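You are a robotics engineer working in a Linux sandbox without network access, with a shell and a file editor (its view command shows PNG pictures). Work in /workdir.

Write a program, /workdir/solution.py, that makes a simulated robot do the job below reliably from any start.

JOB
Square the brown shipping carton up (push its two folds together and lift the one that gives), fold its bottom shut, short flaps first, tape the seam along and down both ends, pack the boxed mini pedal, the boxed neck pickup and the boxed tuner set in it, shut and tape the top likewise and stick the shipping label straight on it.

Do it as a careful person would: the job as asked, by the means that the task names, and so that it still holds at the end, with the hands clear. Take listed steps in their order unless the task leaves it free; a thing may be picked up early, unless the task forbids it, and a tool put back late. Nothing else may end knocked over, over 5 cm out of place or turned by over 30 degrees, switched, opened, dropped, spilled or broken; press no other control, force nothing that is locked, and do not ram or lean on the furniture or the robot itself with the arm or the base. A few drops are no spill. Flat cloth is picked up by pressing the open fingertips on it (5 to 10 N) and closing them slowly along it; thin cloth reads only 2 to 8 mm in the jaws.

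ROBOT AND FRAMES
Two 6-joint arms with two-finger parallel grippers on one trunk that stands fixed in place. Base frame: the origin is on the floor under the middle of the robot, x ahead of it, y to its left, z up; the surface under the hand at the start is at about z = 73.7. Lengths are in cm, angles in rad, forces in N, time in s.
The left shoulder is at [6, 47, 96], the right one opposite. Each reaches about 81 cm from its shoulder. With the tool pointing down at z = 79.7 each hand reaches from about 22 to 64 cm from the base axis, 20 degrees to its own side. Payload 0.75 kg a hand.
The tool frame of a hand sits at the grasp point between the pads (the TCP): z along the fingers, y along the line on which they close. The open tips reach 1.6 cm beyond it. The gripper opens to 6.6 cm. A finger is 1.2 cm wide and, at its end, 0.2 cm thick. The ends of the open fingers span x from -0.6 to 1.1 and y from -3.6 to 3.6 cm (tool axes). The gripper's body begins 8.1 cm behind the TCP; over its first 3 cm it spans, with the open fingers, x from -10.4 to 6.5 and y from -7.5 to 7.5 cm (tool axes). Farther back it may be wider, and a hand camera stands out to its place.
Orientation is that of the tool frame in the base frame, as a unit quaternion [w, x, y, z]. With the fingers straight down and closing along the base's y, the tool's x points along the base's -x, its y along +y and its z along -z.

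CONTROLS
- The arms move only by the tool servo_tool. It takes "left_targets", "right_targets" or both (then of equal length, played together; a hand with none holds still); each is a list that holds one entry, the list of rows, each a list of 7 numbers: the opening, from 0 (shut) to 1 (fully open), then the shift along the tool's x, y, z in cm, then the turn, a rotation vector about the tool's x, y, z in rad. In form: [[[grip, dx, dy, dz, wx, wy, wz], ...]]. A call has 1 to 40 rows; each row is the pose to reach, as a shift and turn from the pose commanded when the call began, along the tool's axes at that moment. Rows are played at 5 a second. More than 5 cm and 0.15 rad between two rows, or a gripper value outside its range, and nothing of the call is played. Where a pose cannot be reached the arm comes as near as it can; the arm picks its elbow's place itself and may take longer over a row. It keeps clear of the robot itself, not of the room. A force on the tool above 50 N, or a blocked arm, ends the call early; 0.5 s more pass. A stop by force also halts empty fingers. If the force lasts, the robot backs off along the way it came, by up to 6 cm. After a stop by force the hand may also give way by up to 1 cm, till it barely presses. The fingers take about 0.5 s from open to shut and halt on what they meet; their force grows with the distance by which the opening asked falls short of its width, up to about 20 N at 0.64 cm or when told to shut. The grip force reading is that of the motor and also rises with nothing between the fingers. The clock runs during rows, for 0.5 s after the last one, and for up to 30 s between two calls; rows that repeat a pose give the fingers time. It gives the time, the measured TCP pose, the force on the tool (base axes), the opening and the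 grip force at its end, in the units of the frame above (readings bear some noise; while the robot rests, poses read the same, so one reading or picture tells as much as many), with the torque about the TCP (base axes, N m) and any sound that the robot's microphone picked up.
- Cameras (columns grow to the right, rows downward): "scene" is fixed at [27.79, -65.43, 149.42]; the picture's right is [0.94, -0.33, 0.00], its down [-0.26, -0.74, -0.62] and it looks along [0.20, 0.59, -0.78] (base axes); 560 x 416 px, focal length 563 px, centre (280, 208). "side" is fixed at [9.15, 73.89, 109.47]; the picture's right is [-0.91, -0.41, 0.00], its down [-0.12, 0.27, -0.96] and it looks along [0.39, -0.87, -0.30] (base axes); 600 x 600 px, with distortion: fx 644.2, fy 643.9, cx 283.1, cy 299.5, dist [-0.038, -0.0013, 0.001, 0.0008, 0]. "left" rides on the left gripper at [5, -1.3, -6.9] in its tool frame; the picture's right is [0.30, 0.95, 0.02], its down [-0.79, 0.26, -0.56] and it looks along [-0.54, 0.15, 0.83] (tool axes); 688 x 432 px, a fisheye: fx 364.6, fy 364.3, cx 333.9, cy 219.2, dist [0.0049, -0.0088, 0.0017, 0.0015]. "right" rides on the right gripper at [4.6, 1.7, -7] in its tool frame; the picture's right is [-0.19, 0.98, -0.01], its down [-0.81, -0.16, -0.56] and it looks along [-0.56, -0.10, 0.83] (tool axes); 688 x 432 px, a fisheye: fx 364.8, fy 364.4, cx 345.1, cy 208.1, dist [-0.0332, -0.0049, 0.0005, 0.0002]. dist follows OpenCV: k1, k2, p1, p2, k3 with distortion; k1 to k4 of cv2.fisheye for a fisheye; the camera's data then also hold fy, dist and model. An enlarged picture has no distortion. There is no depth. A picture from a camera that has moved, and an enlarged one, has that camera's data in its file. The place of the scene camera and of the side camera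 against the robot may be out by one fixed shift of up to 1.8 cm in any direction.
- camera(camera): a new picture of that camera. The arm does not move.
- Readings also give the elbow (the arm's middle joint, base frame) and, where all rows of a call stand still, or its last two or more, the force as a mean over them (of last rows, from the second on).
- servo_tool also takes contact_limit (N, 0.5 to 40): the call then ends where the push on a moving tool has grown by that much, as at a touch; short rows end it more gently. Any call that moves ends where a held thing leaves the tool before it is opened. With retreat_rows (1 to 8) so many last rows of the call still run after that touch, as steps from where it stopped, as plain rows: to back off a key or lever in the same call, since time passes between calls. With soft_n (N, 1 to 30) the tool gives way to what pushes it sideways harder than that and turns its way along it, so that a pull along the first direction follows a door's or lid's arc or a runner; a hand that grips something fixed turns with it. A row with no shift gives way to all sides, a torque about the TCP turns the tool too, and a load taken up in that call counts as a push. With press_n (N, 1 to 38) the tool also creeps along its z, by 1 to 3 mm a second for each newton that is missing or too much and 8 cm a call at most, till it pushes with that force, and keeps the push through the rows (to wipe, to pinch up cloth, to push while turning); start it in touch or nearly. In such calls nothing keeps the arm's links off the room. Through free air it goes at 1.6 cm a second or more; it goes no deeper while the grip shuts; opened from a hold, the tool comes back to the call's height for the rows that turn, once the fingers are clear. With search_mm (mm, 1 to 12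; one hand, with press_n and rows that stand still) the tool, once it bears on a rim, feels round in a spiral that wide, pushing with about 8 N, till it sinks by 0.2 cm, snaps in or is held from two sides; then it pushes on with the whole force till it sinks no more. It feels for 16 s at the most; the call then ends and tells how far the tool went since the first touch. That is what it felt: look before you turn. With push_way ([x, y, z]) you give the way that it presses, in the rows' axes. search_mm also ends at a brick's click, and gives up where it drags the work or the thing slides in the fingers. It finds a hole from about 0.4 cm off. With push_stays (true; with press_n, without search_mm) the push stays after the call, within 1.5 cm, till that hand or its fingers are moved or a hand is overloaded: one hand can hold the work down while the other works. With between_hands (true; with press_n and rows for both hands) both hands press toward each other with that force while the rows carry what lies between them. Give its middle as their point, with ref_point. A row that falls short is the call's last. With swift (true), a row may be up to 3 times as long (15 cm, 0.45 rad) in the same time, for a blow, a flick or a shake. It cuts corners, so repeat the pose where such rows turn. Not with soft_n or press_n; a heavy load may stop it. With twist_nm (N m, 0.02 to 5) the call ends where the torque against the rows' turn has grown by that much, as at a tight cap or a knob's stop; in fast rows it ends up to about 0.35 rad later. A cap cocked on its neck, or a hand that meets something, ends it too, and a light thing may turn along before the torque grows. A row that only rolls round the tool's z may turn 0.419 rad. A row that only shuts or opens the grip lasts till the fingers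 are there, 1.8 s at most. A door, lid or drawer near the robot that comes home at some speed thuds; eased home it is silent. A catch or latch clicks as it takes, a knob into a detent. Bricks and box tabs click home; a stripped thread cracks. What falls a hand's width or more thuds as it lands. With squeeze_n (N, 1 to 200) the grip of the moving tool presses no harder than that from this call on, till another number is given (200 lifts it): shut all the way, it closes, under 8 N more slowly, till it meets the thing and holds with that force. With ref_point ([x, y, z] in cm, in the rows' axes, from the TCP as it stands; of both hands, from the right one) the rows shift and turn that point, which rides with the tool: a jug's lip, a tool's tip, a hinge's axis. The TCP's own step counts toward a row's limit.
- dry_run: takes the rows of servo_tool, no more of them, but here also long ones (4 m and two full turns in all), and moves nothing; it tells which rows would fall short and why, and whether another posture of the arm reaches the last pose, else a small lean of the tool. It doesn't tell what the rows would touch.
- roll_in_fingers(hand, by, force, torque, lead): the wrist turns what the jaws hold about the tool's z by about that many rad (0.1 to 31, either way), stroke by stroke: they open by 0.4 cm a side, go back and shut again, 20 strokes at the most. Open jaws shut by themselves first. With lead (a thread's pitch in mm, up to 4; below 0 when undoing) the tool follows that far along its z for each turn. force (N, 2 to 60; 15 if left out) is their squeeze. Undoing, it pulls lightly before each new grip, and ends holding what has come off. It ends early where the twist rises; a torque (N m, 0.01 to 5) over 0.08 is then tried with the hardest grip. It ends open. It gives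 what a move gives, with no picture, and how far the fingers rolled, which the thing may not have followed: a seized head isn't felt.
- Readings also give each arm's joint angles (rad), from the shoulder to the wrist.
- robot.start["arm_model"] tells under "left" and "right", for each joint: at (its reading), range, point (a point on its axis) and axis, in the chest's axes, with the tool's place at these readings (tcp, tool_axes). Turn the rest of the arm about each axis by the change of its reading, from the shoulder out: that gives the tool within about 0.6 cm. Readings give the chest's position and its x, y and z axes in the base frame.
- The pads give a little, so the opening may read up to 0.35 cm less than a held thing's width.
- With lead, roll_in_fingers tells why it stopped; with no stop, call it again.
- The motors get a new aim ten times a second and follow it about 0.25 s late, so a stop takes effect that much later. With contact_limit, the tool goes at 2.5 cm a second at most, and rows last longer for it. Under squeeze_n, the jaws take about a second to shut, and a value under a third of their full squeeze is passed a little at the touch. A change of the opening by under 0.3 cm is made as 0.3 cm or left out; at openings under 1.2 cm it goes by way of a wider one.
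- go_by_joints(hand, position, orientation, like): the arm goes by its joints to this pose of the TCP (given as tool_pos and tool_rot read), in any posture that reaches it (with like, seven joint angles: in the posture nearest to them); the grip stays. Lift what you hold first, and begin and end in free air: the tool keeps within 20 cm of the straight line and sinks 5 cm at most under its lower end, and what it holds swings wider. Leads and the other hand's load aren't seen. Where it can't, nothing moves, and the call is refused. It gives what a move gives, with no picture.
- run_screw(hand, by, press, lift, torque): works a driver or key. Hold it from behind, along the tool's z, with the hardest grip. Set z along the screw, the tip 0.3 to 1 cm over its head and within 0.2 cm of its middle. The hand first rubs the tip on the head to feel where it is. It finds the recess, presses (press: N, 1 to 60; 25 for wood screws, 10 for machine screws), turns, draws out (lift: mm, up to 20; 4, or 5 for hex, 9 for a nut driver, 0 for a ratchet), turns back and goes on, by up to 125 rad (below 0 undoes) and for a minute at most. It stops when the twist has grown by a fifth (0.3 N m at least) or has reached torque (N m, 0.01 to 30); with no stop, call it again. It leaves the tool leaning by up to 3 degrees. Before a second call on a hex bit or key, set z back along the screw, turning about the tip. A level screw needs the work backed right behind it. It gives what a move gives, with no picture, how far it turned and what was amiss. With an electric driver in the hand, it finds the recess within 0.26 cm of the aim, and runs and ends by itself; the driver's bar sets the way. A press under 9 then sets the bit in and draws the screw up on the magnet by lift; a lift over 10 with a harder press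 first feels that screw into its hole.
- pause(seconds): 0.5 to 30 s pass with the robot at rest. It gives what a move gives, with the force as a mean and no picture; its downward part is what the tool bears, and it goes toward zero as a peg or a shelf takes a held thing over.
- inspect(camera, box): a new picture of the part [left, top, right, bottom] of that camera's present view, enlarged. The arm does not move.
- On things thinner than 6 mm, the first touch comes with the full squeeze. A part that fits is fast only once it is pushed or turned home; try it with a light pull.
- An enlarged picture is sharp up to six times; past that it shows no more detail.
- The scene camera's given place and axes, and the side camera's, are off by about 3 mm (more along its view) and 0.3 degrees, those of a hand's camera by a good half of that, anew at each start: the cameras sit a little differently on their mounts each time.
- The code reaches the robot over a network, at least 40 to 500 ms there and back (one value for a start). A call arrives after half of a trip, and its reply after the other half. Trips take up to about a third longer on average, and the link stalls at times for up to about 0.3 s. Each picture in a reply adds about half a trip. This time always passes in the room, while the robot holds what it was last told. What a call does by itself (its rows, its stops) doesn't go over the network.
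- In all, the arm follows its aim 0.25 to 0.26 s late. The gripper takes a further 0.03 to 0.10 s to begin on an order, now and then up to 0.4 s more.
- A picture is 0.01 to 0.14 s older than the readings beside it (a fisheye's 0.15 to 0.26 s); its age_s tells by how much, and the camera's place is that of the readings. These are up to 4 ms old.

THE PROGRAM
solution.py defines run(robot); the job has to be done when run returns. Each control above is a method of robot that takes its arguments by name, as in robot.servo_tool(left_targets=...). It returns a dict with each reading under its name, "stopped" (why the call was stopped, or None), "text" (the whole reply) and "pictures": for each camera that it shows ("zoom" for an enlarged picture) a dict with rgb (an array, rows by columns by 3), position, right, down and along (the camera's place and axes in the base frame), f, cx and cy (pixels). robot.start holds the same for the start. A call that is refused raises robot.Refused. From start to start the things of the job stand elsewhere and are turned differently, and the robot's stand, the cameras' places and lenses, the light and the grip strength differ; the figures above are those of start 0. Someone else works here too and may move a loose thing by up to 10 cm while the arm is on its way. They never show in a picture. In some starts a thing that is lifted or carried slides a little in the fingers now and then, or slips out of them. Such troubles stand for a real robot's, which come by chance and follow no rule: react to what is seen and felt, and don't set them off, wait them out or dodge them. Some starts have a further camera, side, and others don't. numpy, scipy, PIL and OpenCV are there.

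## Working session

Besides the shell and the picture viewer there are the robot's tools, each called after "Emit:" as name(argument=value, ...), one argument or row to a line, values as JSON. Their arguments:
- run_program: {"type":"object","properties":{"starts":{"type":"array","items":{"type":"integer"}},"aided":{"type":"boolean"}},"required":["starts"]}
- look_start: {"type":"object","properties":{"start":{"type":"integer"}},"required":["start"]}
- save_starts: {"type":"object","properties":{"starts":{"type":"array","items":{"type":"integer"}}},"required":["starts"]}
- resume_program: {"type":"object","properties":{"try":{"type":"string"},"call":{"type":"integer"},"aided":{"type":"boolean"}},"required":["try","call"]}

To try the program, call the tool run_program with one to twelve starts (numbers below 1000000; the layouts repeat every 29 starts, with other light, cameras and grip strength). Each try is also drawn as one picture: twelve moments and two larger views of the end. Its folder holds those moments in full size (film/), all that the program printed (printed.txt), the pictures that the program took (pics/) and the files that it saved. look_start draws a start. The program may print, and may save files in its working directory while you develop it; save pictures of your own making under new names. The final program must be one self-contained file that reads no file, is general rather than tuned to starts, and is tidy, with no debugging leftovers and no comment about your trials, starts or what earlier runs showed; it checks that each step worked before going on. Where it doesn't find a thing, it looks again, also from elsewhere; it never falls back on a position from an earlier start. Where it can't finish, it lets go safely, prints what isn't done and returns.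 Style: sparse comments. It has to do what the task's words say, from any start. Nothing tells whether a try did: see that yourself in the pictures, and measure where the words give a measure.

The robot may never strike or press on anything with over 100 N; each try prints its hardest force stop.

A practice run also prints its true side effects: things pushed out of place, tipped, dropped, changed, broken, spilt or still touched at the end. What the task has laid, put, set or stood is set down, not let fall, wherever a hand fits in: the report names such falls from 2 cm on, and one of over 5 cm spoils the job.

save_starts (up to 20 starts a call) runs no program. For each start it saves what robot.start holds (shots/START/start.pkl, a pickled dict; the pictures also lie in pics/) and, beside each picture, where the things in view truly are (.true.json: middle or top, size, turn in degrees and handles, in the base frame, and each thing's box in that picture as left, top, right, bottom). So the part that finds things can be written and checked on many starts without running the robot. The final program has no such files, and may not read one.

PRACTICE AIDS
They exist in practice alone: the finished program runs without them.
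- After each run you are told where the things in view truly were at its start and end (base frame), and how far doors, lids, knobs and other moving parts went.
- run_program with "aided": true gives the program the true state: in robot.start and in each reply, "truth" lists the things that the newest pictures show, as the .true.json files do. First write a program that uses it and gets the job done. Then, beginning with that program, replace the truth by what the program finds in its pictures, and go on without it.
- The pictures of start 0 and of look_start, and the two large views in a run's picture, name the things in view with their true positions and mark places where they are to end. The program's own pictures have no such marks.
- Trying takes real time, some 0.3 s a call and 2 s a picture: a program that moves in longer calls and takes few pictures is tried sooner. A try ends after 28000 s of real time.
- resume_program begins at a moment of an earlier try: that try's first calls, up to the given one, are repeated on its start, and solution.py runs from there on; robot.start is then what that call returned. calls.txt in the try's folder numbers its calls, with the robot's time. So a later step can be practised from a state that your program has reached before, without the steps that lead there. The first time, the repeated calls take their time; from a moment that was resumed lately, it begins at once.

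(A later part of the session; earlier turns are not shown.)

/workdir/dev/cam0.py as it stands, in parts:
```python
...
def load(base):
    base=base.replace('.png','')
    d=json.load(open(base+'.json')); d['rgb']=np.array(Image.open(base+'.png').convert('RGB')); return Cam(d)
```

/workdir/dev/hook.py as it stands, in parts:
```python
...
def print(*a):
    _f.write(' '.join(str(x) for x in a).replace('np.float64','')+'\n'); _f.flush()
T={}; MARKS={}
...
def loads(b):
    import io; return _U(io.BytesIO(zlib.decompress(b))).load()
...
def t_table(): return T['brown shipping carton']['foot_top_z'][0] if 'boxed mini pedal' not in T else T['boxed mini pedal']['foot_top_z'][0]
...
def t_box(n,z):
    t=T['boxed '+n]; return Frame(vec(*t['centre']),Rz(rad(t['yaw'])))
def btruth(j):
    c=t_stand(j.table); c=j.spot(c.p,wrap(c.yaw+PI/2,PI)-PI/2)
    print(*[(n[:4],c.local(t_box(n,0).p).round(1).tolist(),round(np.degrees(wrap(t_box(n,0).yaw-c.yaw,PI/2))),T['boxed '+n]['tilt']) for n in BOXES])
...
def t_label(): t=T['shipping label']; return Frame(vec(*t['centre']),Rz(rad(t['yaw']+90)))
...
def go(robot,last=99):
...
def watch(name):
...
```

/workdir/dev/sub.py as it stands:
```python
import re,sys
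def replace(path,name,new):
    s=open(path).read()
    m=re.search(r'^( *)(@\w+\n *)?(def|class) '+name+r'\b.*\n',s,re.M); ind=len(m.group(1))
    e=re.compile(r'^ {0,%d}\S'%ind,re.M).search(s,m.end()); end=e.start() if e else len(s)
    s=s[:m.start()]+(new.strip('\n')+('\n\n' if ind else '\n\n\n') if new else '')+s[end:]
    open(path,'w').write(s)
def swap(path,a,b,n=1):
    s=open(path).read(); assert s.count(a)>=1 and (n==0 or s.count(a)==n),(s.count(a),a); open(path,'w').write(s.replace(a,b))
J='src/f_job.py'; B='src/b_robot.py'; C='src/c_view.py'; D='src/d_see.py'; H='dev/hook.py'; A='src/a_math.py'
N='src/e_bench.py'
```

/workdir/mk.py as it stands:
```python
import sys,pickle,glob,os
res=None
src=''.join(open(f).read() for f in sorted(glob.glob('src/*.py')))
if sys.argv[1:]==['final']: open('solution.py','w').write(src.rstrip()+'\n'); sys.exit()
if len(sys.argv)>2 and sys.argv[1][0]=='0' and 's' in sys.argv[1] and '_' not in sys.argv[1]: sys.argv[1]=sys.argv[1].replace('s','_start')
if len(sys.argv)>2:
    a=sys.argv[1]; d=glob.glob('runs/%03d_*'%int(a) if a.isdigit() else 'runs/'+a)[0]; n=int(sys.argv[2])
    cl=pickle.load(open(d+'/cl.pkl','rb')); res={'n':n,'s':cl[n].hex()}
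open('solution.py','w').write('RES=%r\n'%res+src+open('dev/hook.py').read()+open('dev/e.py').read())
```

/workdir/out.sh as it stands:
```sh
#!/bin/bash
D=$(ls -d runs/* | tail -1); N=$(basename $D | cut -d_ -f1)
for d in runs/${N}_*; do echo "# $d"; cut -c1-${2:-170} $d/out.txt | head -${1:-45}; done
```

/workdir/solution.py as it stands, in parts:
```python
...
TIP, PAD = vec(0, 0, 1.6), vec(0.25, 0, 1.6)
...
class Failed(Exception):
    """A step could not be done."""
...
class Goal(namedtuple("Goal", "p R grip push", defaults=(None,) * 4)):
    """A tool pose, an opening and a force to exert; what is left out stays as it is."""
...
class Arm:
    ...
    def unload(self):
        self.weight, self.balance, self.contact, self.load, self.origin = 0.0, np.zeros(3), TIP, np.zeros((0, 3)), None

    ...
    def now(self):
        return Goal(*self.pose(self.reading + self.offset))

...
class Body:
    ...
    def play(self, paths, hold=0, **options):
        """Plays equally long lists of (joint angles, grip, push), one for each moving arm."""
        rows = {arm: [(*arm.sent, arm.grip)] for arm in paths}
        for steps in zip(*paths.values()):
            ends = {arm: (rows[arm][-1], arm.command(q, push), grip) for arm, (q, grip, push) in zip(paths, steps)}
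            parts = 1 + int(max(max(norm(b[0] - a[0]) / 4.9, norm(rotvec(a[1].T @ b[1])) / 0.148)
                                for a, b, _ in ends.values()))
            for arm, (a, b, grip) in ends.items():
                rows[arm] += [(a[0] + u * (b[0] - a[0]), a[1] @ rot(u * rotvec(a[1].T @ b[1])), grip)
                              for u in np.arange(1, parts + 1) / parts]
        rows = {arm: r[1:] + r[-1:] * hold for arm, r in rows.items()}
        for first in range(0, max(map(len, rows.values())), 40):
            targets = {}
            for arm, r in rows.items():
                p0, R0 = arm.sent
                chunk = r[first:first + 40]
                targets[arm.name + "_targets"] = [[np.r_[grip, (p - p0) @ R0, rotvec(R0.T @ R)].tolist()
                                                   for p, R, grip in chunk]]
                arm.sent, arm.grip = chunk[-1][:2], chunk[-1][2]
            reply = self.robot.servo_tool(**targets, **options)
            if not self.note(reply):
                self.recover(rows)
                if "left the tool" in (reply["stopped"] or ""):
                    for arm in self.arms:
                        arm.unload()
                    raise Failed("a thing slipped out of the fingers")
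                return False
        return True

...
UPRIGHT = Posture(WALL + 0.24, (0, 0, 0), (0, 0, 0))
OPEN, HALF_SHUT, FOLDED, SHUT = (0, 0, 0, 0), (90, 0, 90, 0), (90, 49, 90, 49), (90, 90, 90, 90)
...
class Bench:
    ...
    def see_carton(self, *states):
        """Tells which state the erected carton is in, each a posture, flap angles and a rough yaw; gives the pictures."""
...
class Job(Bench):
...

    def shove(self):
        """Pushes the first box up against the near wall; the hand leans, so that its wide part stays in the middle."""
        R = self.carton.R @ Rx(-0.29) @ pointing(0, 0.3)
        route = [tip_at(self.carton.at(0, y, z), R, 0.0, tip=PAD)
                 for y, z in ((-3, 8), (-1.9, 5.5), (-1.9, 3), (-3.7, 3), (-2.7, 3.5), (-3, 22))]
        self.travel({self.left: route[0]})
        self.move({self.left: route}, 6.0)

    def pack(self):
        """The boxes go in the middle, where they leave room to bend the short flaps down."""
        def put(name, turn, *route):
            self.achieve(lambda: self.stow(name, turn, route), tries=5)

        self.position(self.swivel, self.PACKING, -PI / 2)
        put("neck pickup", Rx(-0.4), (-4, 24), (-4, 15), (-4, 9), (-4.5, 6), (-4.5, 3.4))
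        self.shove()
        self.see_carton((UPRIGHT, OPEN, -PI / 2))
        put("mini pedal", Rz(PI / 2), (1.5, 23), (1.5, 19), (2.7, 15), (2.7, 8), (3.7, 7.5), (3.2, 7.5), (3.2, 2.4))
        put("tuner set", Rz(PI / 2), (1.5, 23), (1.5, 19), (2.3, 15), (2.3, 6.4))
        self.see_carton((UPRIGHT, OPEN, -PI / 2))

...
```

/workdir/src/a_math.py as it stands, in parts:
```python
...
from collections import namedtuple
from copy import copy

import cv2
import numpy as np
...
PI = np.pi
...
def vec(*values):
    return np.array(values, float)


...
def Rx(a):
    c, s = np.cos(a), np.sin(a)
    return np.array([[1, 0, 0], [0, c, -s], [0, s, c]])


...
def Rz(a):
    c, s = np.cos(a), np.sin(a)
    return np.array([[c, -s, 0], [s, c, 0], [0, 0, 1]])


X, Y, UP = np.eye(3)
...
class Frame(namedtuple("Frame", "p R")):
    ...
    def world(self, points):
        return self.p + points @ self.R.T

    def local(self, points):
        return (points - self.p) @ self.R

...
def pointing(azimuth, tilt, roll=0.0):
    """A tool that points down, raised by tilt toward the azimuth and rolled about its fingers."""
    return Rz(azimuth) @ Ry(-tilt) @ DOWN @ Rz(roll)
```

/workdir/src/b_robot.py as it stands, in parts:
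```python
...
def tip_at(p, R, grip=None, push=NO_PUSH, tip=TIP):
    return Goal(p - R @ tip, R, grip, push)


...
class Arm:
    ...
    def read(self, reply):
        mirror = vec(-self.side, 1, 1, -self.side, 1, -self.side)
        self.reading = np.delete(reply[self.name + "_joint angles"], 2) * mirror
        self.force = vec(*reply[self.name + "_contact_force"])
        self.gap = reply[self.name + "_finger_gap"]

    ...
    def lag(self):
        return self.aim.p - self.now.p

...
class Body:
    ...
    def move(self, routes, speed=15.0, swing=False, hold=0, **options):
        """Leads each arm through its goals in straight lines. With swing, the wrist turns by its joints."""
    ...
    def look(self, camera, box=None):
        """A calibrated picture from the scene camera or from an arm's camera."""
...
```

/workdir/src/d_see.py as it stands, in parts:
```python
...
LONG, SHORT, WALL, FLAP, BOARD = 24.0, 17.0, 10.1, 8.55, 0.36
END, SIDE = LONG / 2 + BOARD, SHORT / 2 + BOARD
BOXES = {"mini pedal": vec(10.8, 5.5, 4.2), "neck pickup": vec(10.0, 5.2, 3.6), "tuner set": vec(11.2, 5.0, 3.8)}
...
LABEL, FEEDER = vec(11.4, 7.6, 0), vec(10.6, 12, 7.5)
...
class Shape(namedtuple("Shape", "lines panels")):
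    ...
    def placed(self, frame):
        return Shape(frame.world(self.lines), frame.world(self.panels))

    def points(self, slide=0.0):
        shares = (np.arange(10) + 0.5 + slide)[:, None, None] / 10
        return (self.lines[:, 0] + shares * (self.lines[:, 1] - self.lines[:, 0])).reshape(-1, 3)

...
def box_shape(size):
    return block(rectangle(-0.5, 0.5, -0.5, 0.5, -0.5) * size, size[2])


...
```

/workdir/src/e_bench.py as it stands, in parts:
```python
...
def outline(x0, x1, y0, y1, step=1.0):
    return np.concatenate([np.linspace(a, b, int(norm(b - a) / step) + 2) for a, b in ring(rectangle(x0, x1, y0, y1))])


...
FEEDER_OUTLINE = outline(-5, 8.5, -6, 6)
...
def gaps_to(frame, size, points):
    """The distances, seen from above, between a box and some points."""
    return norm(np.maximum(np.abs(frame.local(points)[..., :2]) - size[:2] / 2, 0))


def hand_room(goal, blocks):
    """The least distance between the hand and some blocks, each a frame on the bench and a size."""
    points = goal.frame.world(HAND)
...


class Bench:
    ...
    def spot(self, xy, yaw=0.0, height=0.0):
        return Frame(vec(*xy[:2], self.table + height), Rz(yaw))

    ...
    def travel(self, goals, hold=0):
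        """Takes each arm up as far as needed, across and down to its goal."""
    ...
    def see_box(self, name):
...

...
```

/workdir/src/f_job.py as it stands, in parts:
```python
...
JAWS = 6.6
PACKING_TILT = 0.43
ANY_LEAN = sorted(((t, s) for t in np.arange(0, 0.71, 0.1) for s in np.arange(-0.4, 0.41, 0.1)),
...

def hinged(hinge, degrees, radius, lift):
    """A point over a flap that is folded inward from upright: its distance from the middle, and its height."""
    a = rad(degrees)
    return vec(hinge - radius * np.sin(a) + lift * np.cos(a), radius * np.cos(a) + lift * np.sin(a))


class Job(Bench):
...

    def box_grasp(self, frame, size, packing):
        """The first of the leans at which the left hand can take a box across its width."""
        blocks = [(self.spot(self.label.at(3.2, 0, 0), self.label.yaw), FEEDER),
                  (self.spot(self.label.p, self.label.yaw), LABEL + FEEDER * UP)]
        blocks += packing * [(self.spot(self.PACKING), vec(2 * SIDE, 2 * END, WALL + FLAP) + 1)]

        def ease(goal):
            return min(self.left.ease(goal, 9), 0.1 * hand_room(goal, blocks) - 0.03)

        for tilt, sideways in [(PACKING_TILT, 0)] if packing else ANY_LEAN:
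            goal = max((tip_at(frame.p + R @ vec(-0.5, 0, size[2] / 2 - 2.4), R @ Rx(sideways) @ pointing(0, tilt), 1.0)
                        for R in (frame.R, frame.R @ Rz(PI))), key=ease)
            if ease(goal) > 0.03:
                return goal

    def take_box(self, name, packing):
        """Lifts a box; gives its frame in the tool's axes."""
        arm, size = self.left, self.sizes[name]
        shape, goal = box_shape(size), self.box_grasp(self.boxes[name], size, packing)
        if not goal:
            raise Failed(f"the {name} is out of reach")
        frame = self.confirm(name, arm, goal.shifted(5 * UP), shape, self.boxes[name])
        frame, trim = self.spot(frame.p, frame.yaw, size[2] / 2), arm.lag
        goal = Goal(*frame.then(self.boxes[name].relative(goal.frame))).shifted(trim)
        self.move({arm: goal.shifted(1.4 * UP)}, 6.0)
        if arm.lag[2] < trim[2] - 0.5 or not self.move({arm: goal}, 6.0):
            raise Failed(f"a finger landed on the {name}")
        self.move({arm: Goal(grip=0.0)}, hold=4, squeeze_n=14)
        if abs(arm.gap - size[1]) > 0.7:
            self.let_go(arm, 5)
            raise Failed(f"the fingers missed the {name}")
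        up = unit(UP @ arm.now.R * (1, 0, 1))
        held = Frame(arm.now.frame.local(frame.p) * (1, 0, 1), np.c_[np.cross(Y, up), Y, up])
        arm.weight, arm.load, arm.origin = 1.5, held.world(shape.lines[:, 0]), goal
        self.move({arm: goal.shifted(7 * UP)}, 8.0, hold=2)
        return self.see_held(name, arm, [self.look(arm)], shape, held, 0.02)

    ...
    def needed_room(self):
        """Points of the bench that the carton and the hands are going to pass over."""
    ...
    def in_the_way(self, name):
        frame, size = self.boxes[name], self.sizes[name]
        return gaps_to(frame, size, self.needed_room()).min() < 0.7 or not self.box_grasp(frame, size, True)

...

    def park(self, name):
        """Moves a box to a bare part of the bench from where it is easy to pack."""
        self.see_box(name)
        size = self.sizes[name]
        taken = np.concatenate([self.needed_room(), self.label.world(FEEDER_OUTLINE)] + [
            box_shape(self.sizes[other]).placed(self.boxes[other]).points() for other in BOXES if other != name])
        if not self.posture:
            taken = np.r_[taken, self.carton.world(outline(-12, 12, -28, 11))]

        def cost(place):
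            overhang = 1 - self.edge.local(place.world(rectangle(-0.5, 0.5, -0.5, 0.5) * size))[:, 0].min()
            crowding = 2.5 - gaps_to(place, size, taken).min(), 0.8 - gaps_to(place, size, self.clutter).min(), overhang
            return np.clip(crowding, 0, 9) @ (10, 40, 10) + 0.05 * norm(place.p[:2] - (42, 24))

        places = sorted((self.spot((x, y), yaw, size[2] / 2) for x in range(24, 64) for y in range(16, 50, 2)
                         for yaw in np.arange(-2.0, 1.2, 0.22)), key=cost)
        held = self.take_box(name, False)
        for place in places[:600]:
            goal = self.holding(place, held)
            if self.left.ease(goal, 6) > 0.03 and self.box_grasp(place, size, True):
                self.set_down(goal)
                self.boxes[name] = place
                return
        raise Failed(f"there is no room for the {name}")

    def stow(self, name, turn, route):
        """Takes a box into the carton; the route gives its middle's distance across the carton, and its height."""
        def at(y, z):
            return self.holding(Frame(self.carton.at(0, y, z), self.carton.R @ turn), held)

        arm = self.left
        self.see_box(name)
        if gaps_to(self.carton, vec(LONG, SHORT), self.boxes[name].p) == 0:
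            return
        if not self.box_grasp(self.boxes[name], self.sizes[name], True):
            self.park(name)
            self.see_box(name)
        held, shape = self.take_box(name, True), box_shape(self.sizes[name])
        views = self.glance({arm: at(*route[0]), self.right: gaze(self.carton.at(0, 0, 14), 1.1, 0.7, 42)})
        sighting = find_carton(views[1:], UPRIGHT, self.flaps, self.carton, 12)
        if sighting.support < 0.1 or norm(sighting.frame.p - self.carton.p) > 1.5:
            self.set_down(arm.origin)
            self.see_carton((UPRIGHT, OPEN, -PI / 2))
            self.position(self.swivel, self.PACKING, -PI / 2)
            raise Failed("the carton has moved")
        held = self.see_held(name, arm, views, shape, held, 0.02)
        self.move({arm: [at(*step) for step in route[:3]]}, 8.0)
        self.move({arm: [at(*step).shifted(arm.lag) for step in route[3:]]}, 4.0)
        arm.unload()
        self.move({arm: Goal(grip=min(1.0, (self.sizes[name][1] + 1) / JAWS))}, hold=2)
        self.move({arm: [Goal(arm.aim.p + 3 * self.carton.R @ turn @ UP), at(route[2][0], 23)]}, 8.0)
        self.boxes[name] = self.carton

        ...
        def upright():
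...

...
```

```bash
cd /workdir && cat > /tmp/p.py <<'E'
exec(open('dev/sub.py').read())
s=open(J).read(); a=s.index('PACKING_TILT = '); b=s.index('def hinged')
open(J,'w').write(s[:a]+'''PACKING_GRASP = (0.43, 0, -0.5)
ANY_GRASP = sorted(product(np.arange(0, 0.71, 0.1), (0, -0.2, 0.2), (-0.5, -2, 1.5, -3.3, 3)),
                   key=lambda grasp: np.abs(grasp) @ (1, 4, 0.25))


'''+s[b:])
swap(A,'from copy import copy\n','from copy import copy\nfrom itertools import product\n')
replace(J,'box_grasp','''    def box_grasp(self, name, packing, frame=None):
        """The first grasp across a box, by tilt, sideways lean and place along it, that the left hand has room for."""
        frame, size = frame or self.boxes[name], self.sizes[name]
        blocks = [(self.spot(self.label.at(3.2, 0, 0), self.label.yaw), FEEDER),
                  (self.spot(self.label.p, self.label.yaw), LABEL + FEEDER * UP)]
        if self.posture:
            blocks.append((self.carton, vec(2 * END, 2 * SIDE, WALL + FLAP)))
        elif packing:
            blocks.append((self.spot(self.PACKING), vec(2 * SIDE, 2 * END, WALL + FLAP) + 2))

        def ease(goal):
            return min(self.left.ease(goal, 9), 0.1 * hand_room(goal, blocks) - 0.03)

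        for tilt, sideways, along in [PACKING_GRASP] if packing else ANY_GRASP:
            goal = max((tip_at(frame.p + R @ vec(along, 0, size[2] / 2 - 2.4), R @ Rx(sideways) @ pointing(0, tilt), 1.0)
                        for R in (frame.R, frame.R @ Rz(PI))), key=ease)
            if ease(goal) > (0.06 if packing and not self.posture else 0.02):
                return goal
''')
swap(J,'self.box_grasp(self.boxes[name], size, packing)','self.box_grasp(name, packing)')
swap(J,'self.box_grasp(frame, size, True)','self.box_grasp(name, True)')
swap(J,'self.box_grasp(place, size, True)','self.box_grasp(name, True, place)')
swap(J,'self.box_grasp(self.boxes[name], self.sizes[name], True)','self.box_grasp(name, True)')
swap(J,'''        frame, size = self.boxes[name], self.sizes[name]
        return gaps_to(frame, size, self.needed_room()).min() < 0.7 or''','''        room = gaps_to(self.boxes[name], self.sizes[name], self.needed_room()).min()
        return room < 0.7 or''')
E
python3 /tmp/p.py; cat > /tmp/a.py <<'E'
exec(open('dev/env.py').read())
j,TT=loads(pickle.load(open('runs/095_start0/cl.pkl','rb'))[27]); print([bool(j.box_grasp(n,False)) for n in BOXES])
rng=np.random.default_rng(0); N=bad=0
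for s in range(20):
    T.clear(); T.update({o['name']:o for f in glob.glob('shots/%d/pics/*.true.json'%s) for o in json.load(open(f))['things']})
    try: j.label=t_label(); B={n:t_box(n,0) for n in BOXES}; j.table=t_table()
    except KeyError as e: print(s,e); continue
    j.boxes=B; o=''.join('P' if j.box_grasp(n,True) else 'a' if j.box_grasp(n,False) else 'X' for n in BOXES); miss=[]
    for k in range(20):
        n=list(BOXES)[k%3]; f=Frame(B[n].p+Rz(rng.uniform(0,7))@X*rng.uniform(3,10),Rz(B[n].yaw+rng.normal()*.2))
        pts=np.concatenate([j.label.world(FEEDER_OUTLINE)]+[box_shape(BOXES[m]).placed(B[m]).points() for m in BOXES if m!=n])
        if gaps_to(f,BOXES[n],pts).min()<.7: continue
        N+=1
        if not j.box_grasp(n,False,f): bad+=1; miss.append((f.p[:2].round().tolist(),j.label.local(f.p)[:2].round().tolist()))
    print(s,o,*miss,end=' | ')
print(N,bad)
E
python3 /tmp/a.py
```

```text
[True, True, True]
0 PPa | 1 PPa | 2 PPP | 3 PPP | 4 aaa | 5 aPa | 6 aaP | 7 PaP | 8 PPP | 9 PPa | 10 Paa | 11 Paa | 12 PaP | 13 aaP | 14 Paa | 15 PPa | 16 aaP | 17 aaa | 18 aPP | 19 aaX ([60.0, -0.0], [-2.0, -23.0]) ([68.0, 5.0], [6.0, -18.0]) ([67.0, 7.0], [5.0, -16.0]) | 196 3
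```

```bash
cd /workdir && cat > /tmp/a.py <<'E'
exec(open('dev/env.py').read())
j,TT=loads(pickle.load(open('runs/095_start0/cl.pkl','rb'))[27])
for s in (4,17,19):
    T.clear(); T.update({o['name']:o for f in glob.glob('shots/%d/pics/*.true.json'%s) for o in json.load(open(f))['things']})
    j.label=t_label(); B={n:t_box(n,0) for n in BOXES}; j.table=t_table(); print(s,j.label.p,round(j.label.yaw,2),[(B[n].p[:2].tolist(),round(float(B[n].yaw),1)) for n in B])
blocks=[(j.spot(j.label.at(3.2,0,0),j.label.yaw),FEEDER),(j.spot(j.label.p,j.label.yaw),LABEL+FEEDER*UP)]
f,size=B['tuner set'],BOXES['tuner set']; print(j.label.local(f.p))
for R in(f.R,f.R@Rz(PI)):
  for s in(-.2,0,.2):
    print(s,*['%.2f/%.1f'%(j.left.ease(g,9),hand_room(g,blocks)) for t in(0,.3,.5,.7,.9) for g in[tip_at(f.p+R@vec(-3.3,0,size[2]/2-2.4),R@Rx(s)@pointing(0,t),1.0)]])
E
python3 /tmp/a.py
```

```text
4 [59.3  8.2 80.6] 0.21 [([40.5, 7.2], 1.5), ([48.1, 7.7], 1.4), ([31.6, 3.6], -1.8)]
17 [57.5 13.7 81.6] 0.66 [([44.4, 16.1], -1.5), ([26.6, 3.3], 1.2), ([30.3, 17.2], 1.7)]
19 [59.7 23.  81.2] 0.12 [([49.0, 23.1], 1.9), ([38.2, 17.3], 1.3), ([62.6, 8.5], -1.7)]
[  1.11 -14.75  -5.6 ]
-0.2 -1.19/1.7 -0.91/0.0 -0.73/-1.4 -0.57/-3.2 -0.48/-5.1
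0 -0.81/1.4 -0.54/0.1 -0.38/-1.2 -0.26/-3.2 -0.23/-5.3
0.2 -0.43/1.6 -0.16/-0.1 -0.02/-1.8 -0.00/-3.4 -0.07/-5.2
-0.2 -0.76/4.5 -1.14/6.8 -1.39/7.8 -1.65/9.6 -1.92/10.9
0 -1.13/5.2 -1.47/7.6 -1.69/8.5 -1.89/10.4 -2.11/10.9
0.2 -1.49/4.5 -1.80/7.2 -1.98/8.9 -2.15/10.5 -2.32/10.9
```

```bash
cd /workdir && cat > /tmp/p.py <<'E'
exec(open('dev/sub.py').read())
swap(J,'''        if self.posture:
            blocks.append((self.carton, vec(2 * END, 2 * SIDE, WALL + FLAP)))''','''        blocks += [(self.spot(box.p, box.yaw), self.sizes[other] - 1.3) for other, box in self.boxes.items() if other != name]
        if self.posture:
            blocks.append((self.carton, vec(2 * END, 2 * SIDE, WALL + FLAP)))''')
swap(J,'''    def park(self, name):''','''    def neighbours(self, name):
        """Points of the things that a box must not be set on or pushed against."""
        points = [box_shape(self.sizes[other]).placed(box).points() for other, box in self.boxes.items() if other != name]
        carton = outline(-END, END, -SIDE, SIDE) if self.posture else outline(-12, 12, -28, 11)
        return np.concatenate([self.label.world(FEEDER_OUTLINE), self.carton.world(carton), *points])

    def rake(self, name):
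        """Presses the fingertips on a box that cannot be grasped, and slides it to where it can."""
        def press(frame, z, force):
            return tip_at(self.spot(frame.p, 0, size[2] + z).p, arm.upright(start.p), 0.0, -force * UP)

        arm, start, size, others = self.left, self.boxes[name], self.sizes[name], self.neighbours(name)
        for reach, heading in product((6, 10, 14), sorted(np.arange(-PI, PI, 0.3), key=lambda a: -np.cos(a - 2.6))):
            path = [Frame(start.p + d * Rz(heading) @ X, start.R) for d in np.arange(2, reach + 1, 2)]
            if (min(gaps_to(frame, size, others).min() for frame in path) > 0.2 and self.edge.local(path[-1].p)[0] > 3
                    and all(self.box_grasp(name, False, frame) for frame in path[-2:])):
                self.travel({arm: press(start, 2, 0)})
                self.move({arm: [press(start, 0.4, 0), press(start, 0.1, 5), press(path[-1], 0.1, 5), press(path[-1], 4, 0)]}, 4.0)
                self.boxes[name] = path[-1]
                return

    def park(self, name):''')
swap(J,'''        size = self.sizes[name]
        taken = np.concatenate([self.needed_room(), self.label.world(FEEDER_OUTLINE)] + [
            box_shape(self.sizes[other]).placed(self.boxes[other]).points() for other in BOXES if other != name])
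        if not self.posture:
            taken = np.r_[taken, self.carton.world(outline(-12, 12, -28, 11))]
''','''        if not self.box_grasp(name, False):
            self.rake(name)
            self.see_box(name)
        size, taken = self.sizes[name], np.r_[self.needed_room(), self.neighbours(name)]
''')
E
python3 /tmp/p.py; cat > dev/e.py <<'E'
MAXFAIL=2
@watch('stow')
def _(j,n,*r):
    a=j.left
    if j.carton.local(a.tip)[2]>26 or abs(j.carton.local(a.tip)[0])>9: return ()
    j.look(a); btruth(j); return j.carton.local(a.tip).round(1),a.lag.round(1),a.gap
def run(robot): go(robot,6)
E
python3 mk.py 088s6 280
```

```text
(no output)
```

Emit:
resume_program(
  try="088_start6",
  call=280,
  aided=true,
)

```text
start 6: the program ran to its end; ended at 698 s after 94 calls; force stops 0; side effects: none; picture: runs/100_start6/film.png
truly, at the start (base frame, cm): brown shipping carton middle [43.5, -14.8, 73.3], turned -95.0 degrees; boxed mini pedal middle [52.1, 8.9, 75.2], turned -95.0 degrees; brown shipping carton inside top [39.0, -14.5, 81.9], turned -95.0 degrees; boxed neck pickup middle [43.3, 10.1, 74.9], turned -87.0 degrees; boxed tuner set middle [34.6, 19.1, 75.0], turned 65.0 degrees; shipping label middle [62.4, 8.2, 80.6], turned -95.0 degrees; brown shipping carton left bottom flap middle [34.8, -10.6, 74.0], turned to 0.0 degrees (shut 90.0, open 0.0); brown shipping carton front bottom flap middle [34.1, -14.1, 73.3], turned to 0.0 degrees (shut 90.0, open 0.0); brown shipping carton left wall middle [43.8, -11.3, 74.0], turned to 2.0 degrees (shut 90.0, open 0.0); brown shipping carton back bottom flap middle [32.7, -31.0, 74.3], turned to 0.0 degrees (shut 90.0, open 0.0); brown shipping carton back wall middle [42.1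, -31.7, 74.3], turned to 178.0 degrees (shut 90.0, open 0.0); brown shipping carton right bottom flap middle [32.8, -34.5, 73.6], turned to -0.0 degrees (shut 90.0, open 0.0); brown shipping carton left top flap middle [52.7, -12.0, 74.0], turned to 0.0 degrees (shut 90.0, open 0.0); brown shipping carton front top flap middle [52.8, -15.6, 73.3], turned to 0.0 degrees (shut 90.0, open 0.0); brown shipping carton right wall middle [41.8, -35.3, 73.6], turned to 2.0 degrees (shut 90.0, open 0.0); brown shipping carton back top flap middle [51.4, -32.5, 74.3], turned to 0.0 degrees (shut 90.0, open 0.0)
truly, at the end (base frame, cm): brown shipping carton middle [29.9, -3.4, 78.3], turned 90.0 degrees; boxed mini pedal middle [41.2, -2.8, 77.5], turned -1.0 degrees; brown shipping carton inside top [38.6, -3.5, 73.9], turned 90.0 degrees; boxed neck pickup middle [33.2, -3.3, 75.6], turned -88.0 degrees; boxed tuner set middle [41.2, -2.7, 81.8], turned 179.0 degrees; shipping label middle [62.4, 8.2, 80.6], turned -95.0 degrees; brown shipping carton left top flap middle [38.5, -15.3, 87.3], turned to 0.4 degrees (shut 90.0, open 0.0); brown shipping carton right top flap middle [38.7, 9.0, 87.3], turned to 0.0 degrees (shut 90.0, open 0.0); brown shipping carton front top flap middle [29.8, -3.4, 87.7], turned to -1.4 degrees (shut 90.0, open 0.0); brown shipping carton left wall middle [38.5, -15.3, 78.3], turned to 87.8 degrees (shut 90.0, open 0.0); brown shipping carton right wall middle [38.7, 9.0, 78.3], turned to 87.8 degrees (shut 90.0, open 0.0); power lead middle [39.3, 28.9, 73.4]; patch lead middle [40.4, 38.8, 73.5]; brown shipping carton back top flap middle [47.3, -2.9, 87.7], turned to -0.8 degrees (shut 90.0, open 0.0); power plug middle [49.0, 26.8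, 73.6], turned -94.0 degrees; power plug middle [49.6, 29.0, 73.6], turned -91.0 degrees
truly, parts that move: brown shipping carton left bottom flap turns from 90 (shut) to 0 (open) degrees: 0 at the start, 0 to 149.1 on the way, 89.9 at the end; brown shipping carton front bottom flap turns from 90 (shut) to 0 (open) degrees: 0 at the start, -0.1 to 90.3 on the way, 90.1 at the end; brown shipping carton left wall turns from 90 (shut) to 0 (open) degrees: 2 at the start, 2 to 135 on the way, 87.8 at the end; brown shipping carton back bottom flap turns from 90 (shut) to 0 (open) degrees: 0 at the start, 0 to 90.3 on the way, 90.1 at the end; brown shipping carton back wall turns from 90 (shut) to 0 (open) degrees: 178 at the start, 45 to 178 on the way, 92.2 at the end; brown shipping carton right bottom flap turns from 90 (shut) to 0 (open) degrees: -0 at the start, -0 to 148.1 on the way, 89.9 at the end; brown shipping carton left top flap turns from 90 (shut) to 0 (open) degrees: 0 at the start, 0 to 0.4 on the way, 0.4 at the end; brown shipping carton front top flap turns from 90 (shut) to 0 (open) degrees: 0 at the start, -2.5 to 2.5 on the way, -1.4 at the end
```

```bash
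cd /workdir && ./out.sh 170 | grep -vE "^ w stow [0-9]+$"
```

```text
# runs/100_start6
 see up 292 [0.22] [37.9 -3. ] -1.56 [ 2.  1. -0. -0.] -1.6 ([0, 1, 0, 0], '[ 0.  -0.3  0. ] 0.1')
 see 294 neck pickup [0.41, 0.21] [56. 30. 74.] -0.9 [ 0.1 -0.3 -0.6] -0.3
 confirm [0.5] [ 0.1 -0.1  0.1] -0.1
 held [0.67] [ 0.1  0.  -0. ] [ 0. -0.  0.]
('mini', [-24.0, 10.5, 2.3], 1, 0) ('neck', [0.0, -4.1, 24.8], 0, 23) ('tune', [-21.8, -3.0, 2.1], -26, 0)
 w stow 303 [-0.4 -4.4 23.9] [ 0.1  0.2 -0.5] 5.1
 held [0.63, 0.2] [-0.  -0.1 -0.1] [ 0.   -0.01  0.01]
('mini', [-24.0, 10.5, 2.3], 1, 0) ('neck', [-0.1, -3.9, 9.4], 0, 23) ('tune', [-21.8, -3.0, 2.1], -26, 0)
 w stow 307 [-0.6 -4.2  8.5] [-0.   0.  -0.2] 5.1
('mini', [-24.0, 10.5, 2.3], 1, 0) ('neck', [0.0, -4.2, 3.7], 0, 23) ('tune', [-21.8, -3.0, 2.1], -26, 0)
 w stow 309 [-0.5 -4.6  2.8] [-0.2  0.1 -0.3] 5.1
('mini', [-24.0, 10.5, 2.3], 1, 0) ('neck', [0.0, -4.5, 2.7], 2, 0) ('tune', [-21.8, -3.0, 2.1], -26, 0)
 w stow 311 [-0.3 -4.6  2.8] [-0.2  0.3 -0.3] 6.21
('mini', [-24.0, 10.5, 2.3], 1, 0) ('neck', [0.0, -4.5, 2.7], 2, 0) ('tune', [-21.8, -3.0, 2.1], -26, 0)
 w stow 313 [-0.5 -4.1 21.9] [-0.1  0.1  0.4] 6.21
 see up 324 [0.21] [38. -3.] -1.57 [ 2. -1. -0.  0.] -1.5 ([0, -1, 0, 0], '[ 0.  -0.3  0. ] 0.0')
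 see 326 mini pedal [0.54, 0.29] [48. 21. 75.] 0.0 [ 0.  -0.3 -0.3] -0.1
 confirm [0.59] [-0.   0.  -0.1] -0.2
 held [0.74] [-0.   0.   0.1] [ 0.   -0.01  0.  ]
('mini', [-0.0, 1.2, 24.0], 1, 0) ('neck', [0.2, -4.9, 2.7], 4, 0) ('tune', [-21.8, -3.3, 2.1], -25, 0)
 w stow 335 [ 0.   0.6 23.4] [ 0.3  0.  -0.2] 5.43
 held [0.56, 0.21] [-0. -0. -0.] [-0.    0.01  0.  ]
('mini', [0.1, 2.6, 15.2], 1, 0) ('neck', [0.2, -4.9, 2.7], 4, 0) ('tune', [-21.8, -3.3, 2.1], -25, 0)
 w stow 339 [ 0.1  2.2 14.7] [-0.1  0.1 -0.1] 5.43
('mini', [0.3, 2.7, 4.6], -1, 22) ('neck', [0.3, -5.1, 2.7], 3, 0) ('tune', [-22.2, -4.1, 2.1], -25, 0)
 w stow 341 [0.9 2.9 4.4] [-0.3  0.9 -2.4] 5.46
('mini', [0.3, 2.7, 4.6], -1, 23) ('neck', [0.2, -5.1, 2.7], 3, 0) ('tune', [-22.2, -4.1, 2.1], -25, 0)
 w stow 343 [0.4 2.8 2.7] [-0.3  0.4 -0.7] 6.57
('mini', [-0.1, 2.7, 4.6], -2, 23) ('neck', [0.2, -5.1, 2.7], 3, 0) ('tune', [-22.2, -4.1, 2.1], -25, 0)
 w stow 345 [ 0.1  2.2 22.3] [-0.1  0.   0.3] 6.54
 see 348 tuner set [0.48, 0.24] [35. 19. 74.] 1.1 [ 0.1 -0.4 -0.5] 0.1
 confirm [0.55] [-0.1 -0.1  0.2] -0.0
 held [0.72] [0.  0.  0.1] [0.   0.01 0.  ]
('mini', [-0.1, 2.7, 4.6], -2, 23) ('neck', [0.2, -5.1, 2.7], 3, 0) ('tune', [-0.5, 0.8, 24.6], 0, 1)
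 w stow 357 [ 0.1  1.1 23.8] [ 0.   0.1 -1. ] 4.95
 held [0.61, 0.21] [ 0.   0.1 -0.1] [ 0. -0. -0.]
('mini', [-0.1, 2.7, 4.6], -2, 23) ('neck', [0.2, -5.1, 2.7], 3, 0) ('tune', [-0.4, 1.5, 15.5], 0, 0)
 w stow 361 [ 0.2  1.9 14.7] [ 0.   0.  -0.3] 4.95
('mini', [-0.1, 2.6, 4.5], 0, 22) ('neck', [0.2, -5.2, 2.7], 3, 0) ('tune', [-0.2, 2.5, 8.9], 0, 22)
 w stow 363 [0.3 2.9 8.3] [-0.9  0.3 -2.7] 4.95
('mini', [-0.2, 2.6, 4.6], 0, 22) ('neck', [0.1, -5.3, 2.7], 2, 0) ('tune', [-0.3, 2.5, 8.9], -1, 22)
 w stow 365 [0.1 2.2 5.7] [-0.2  0.  -0.2] 6.06
('mini', [-0.4, 2.6, 4.6], -1, 22) ('neck', [0.2, -5.4, 2.7], 2, 0) ('tune', [-0.5, 2.6, 8.9], -1, 22)
 w stow 367 [ 0.1  2.1 22.2] [-0.2  0.   0.2] 6.06
 see up 374 [0.21] [38.6 -3.5] -1.57 [ 3. -0. -0. -1.] -2.2 ([0, -1, 0, -1], '[ 0.  -0.4  0. ] 0.4')
('mini', [-0.4, 2.6, 4.6], -1, 22) ('neck', [0.2, -5.4, 2.7], 2, 0) ('tune', [-0.5, 2.6, 8.9], -1, 22)
== mark packing the three boxes 374 t 697.8
```

```bash
cd /workdir && cat > /tmp/p.py <<'E'
exec(open('dev/sub.py').read())
replace(J,'shove','''    def shove(self):
        """Pushes the first box up against the near wall; the hand leans, so that its wide part stays in the middle."""
        route = [tip_at(self.carton.at(0, y, z), self.carton.R @ Rx(0.08 * y) @ pointing(0, 0.3), 0.0, tip=PAD)
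                 for y, z in ((-0.7, 8), (-0.7, 2.8), (-3.9, 2.8), (-2.4, 3.5), (-2.4, 22))]
        self.travel({self.left: route[0]})
        self.move({self.left: route}, 6.0)
        self.see_carton((UPRIGHT, OPEN, -PI / 2))
''')
swap(J,'''        self.shove()
        self.see_carton((UPRIGHT, OPEN, -PI / 2))
        put("mini''','''        put("mini''')
swap(J,'''            return
        if not self.box_grasp(name, True):
''','''            return
        if name == "mini pedal":
            self.shove()
        if not self.box_grasp(name, True):
''')
swap(J,'''        arm.unload()
        self.move({arm: Goal(grip=min(1.0,''','''        if arm.now.p[2] > at(*route[-1]).p[2] + 1.5:
            self.move({arm: [at(*step) for step in route[2::-1]]}, 8.0)
            raise Failed(f"the {name} did not go all the way in")
        arm.unload()
        self.move({arm: Goal(grip=min(1.0,''')
E
python3 /tmp/p.py; printf 'PEEK[0]=1\nrun=go\n' > dev/e.py; python3 mk.py; python3 -c "import ast;ast.parse(open('solution.py').read())"
```

```text
(no output)
```

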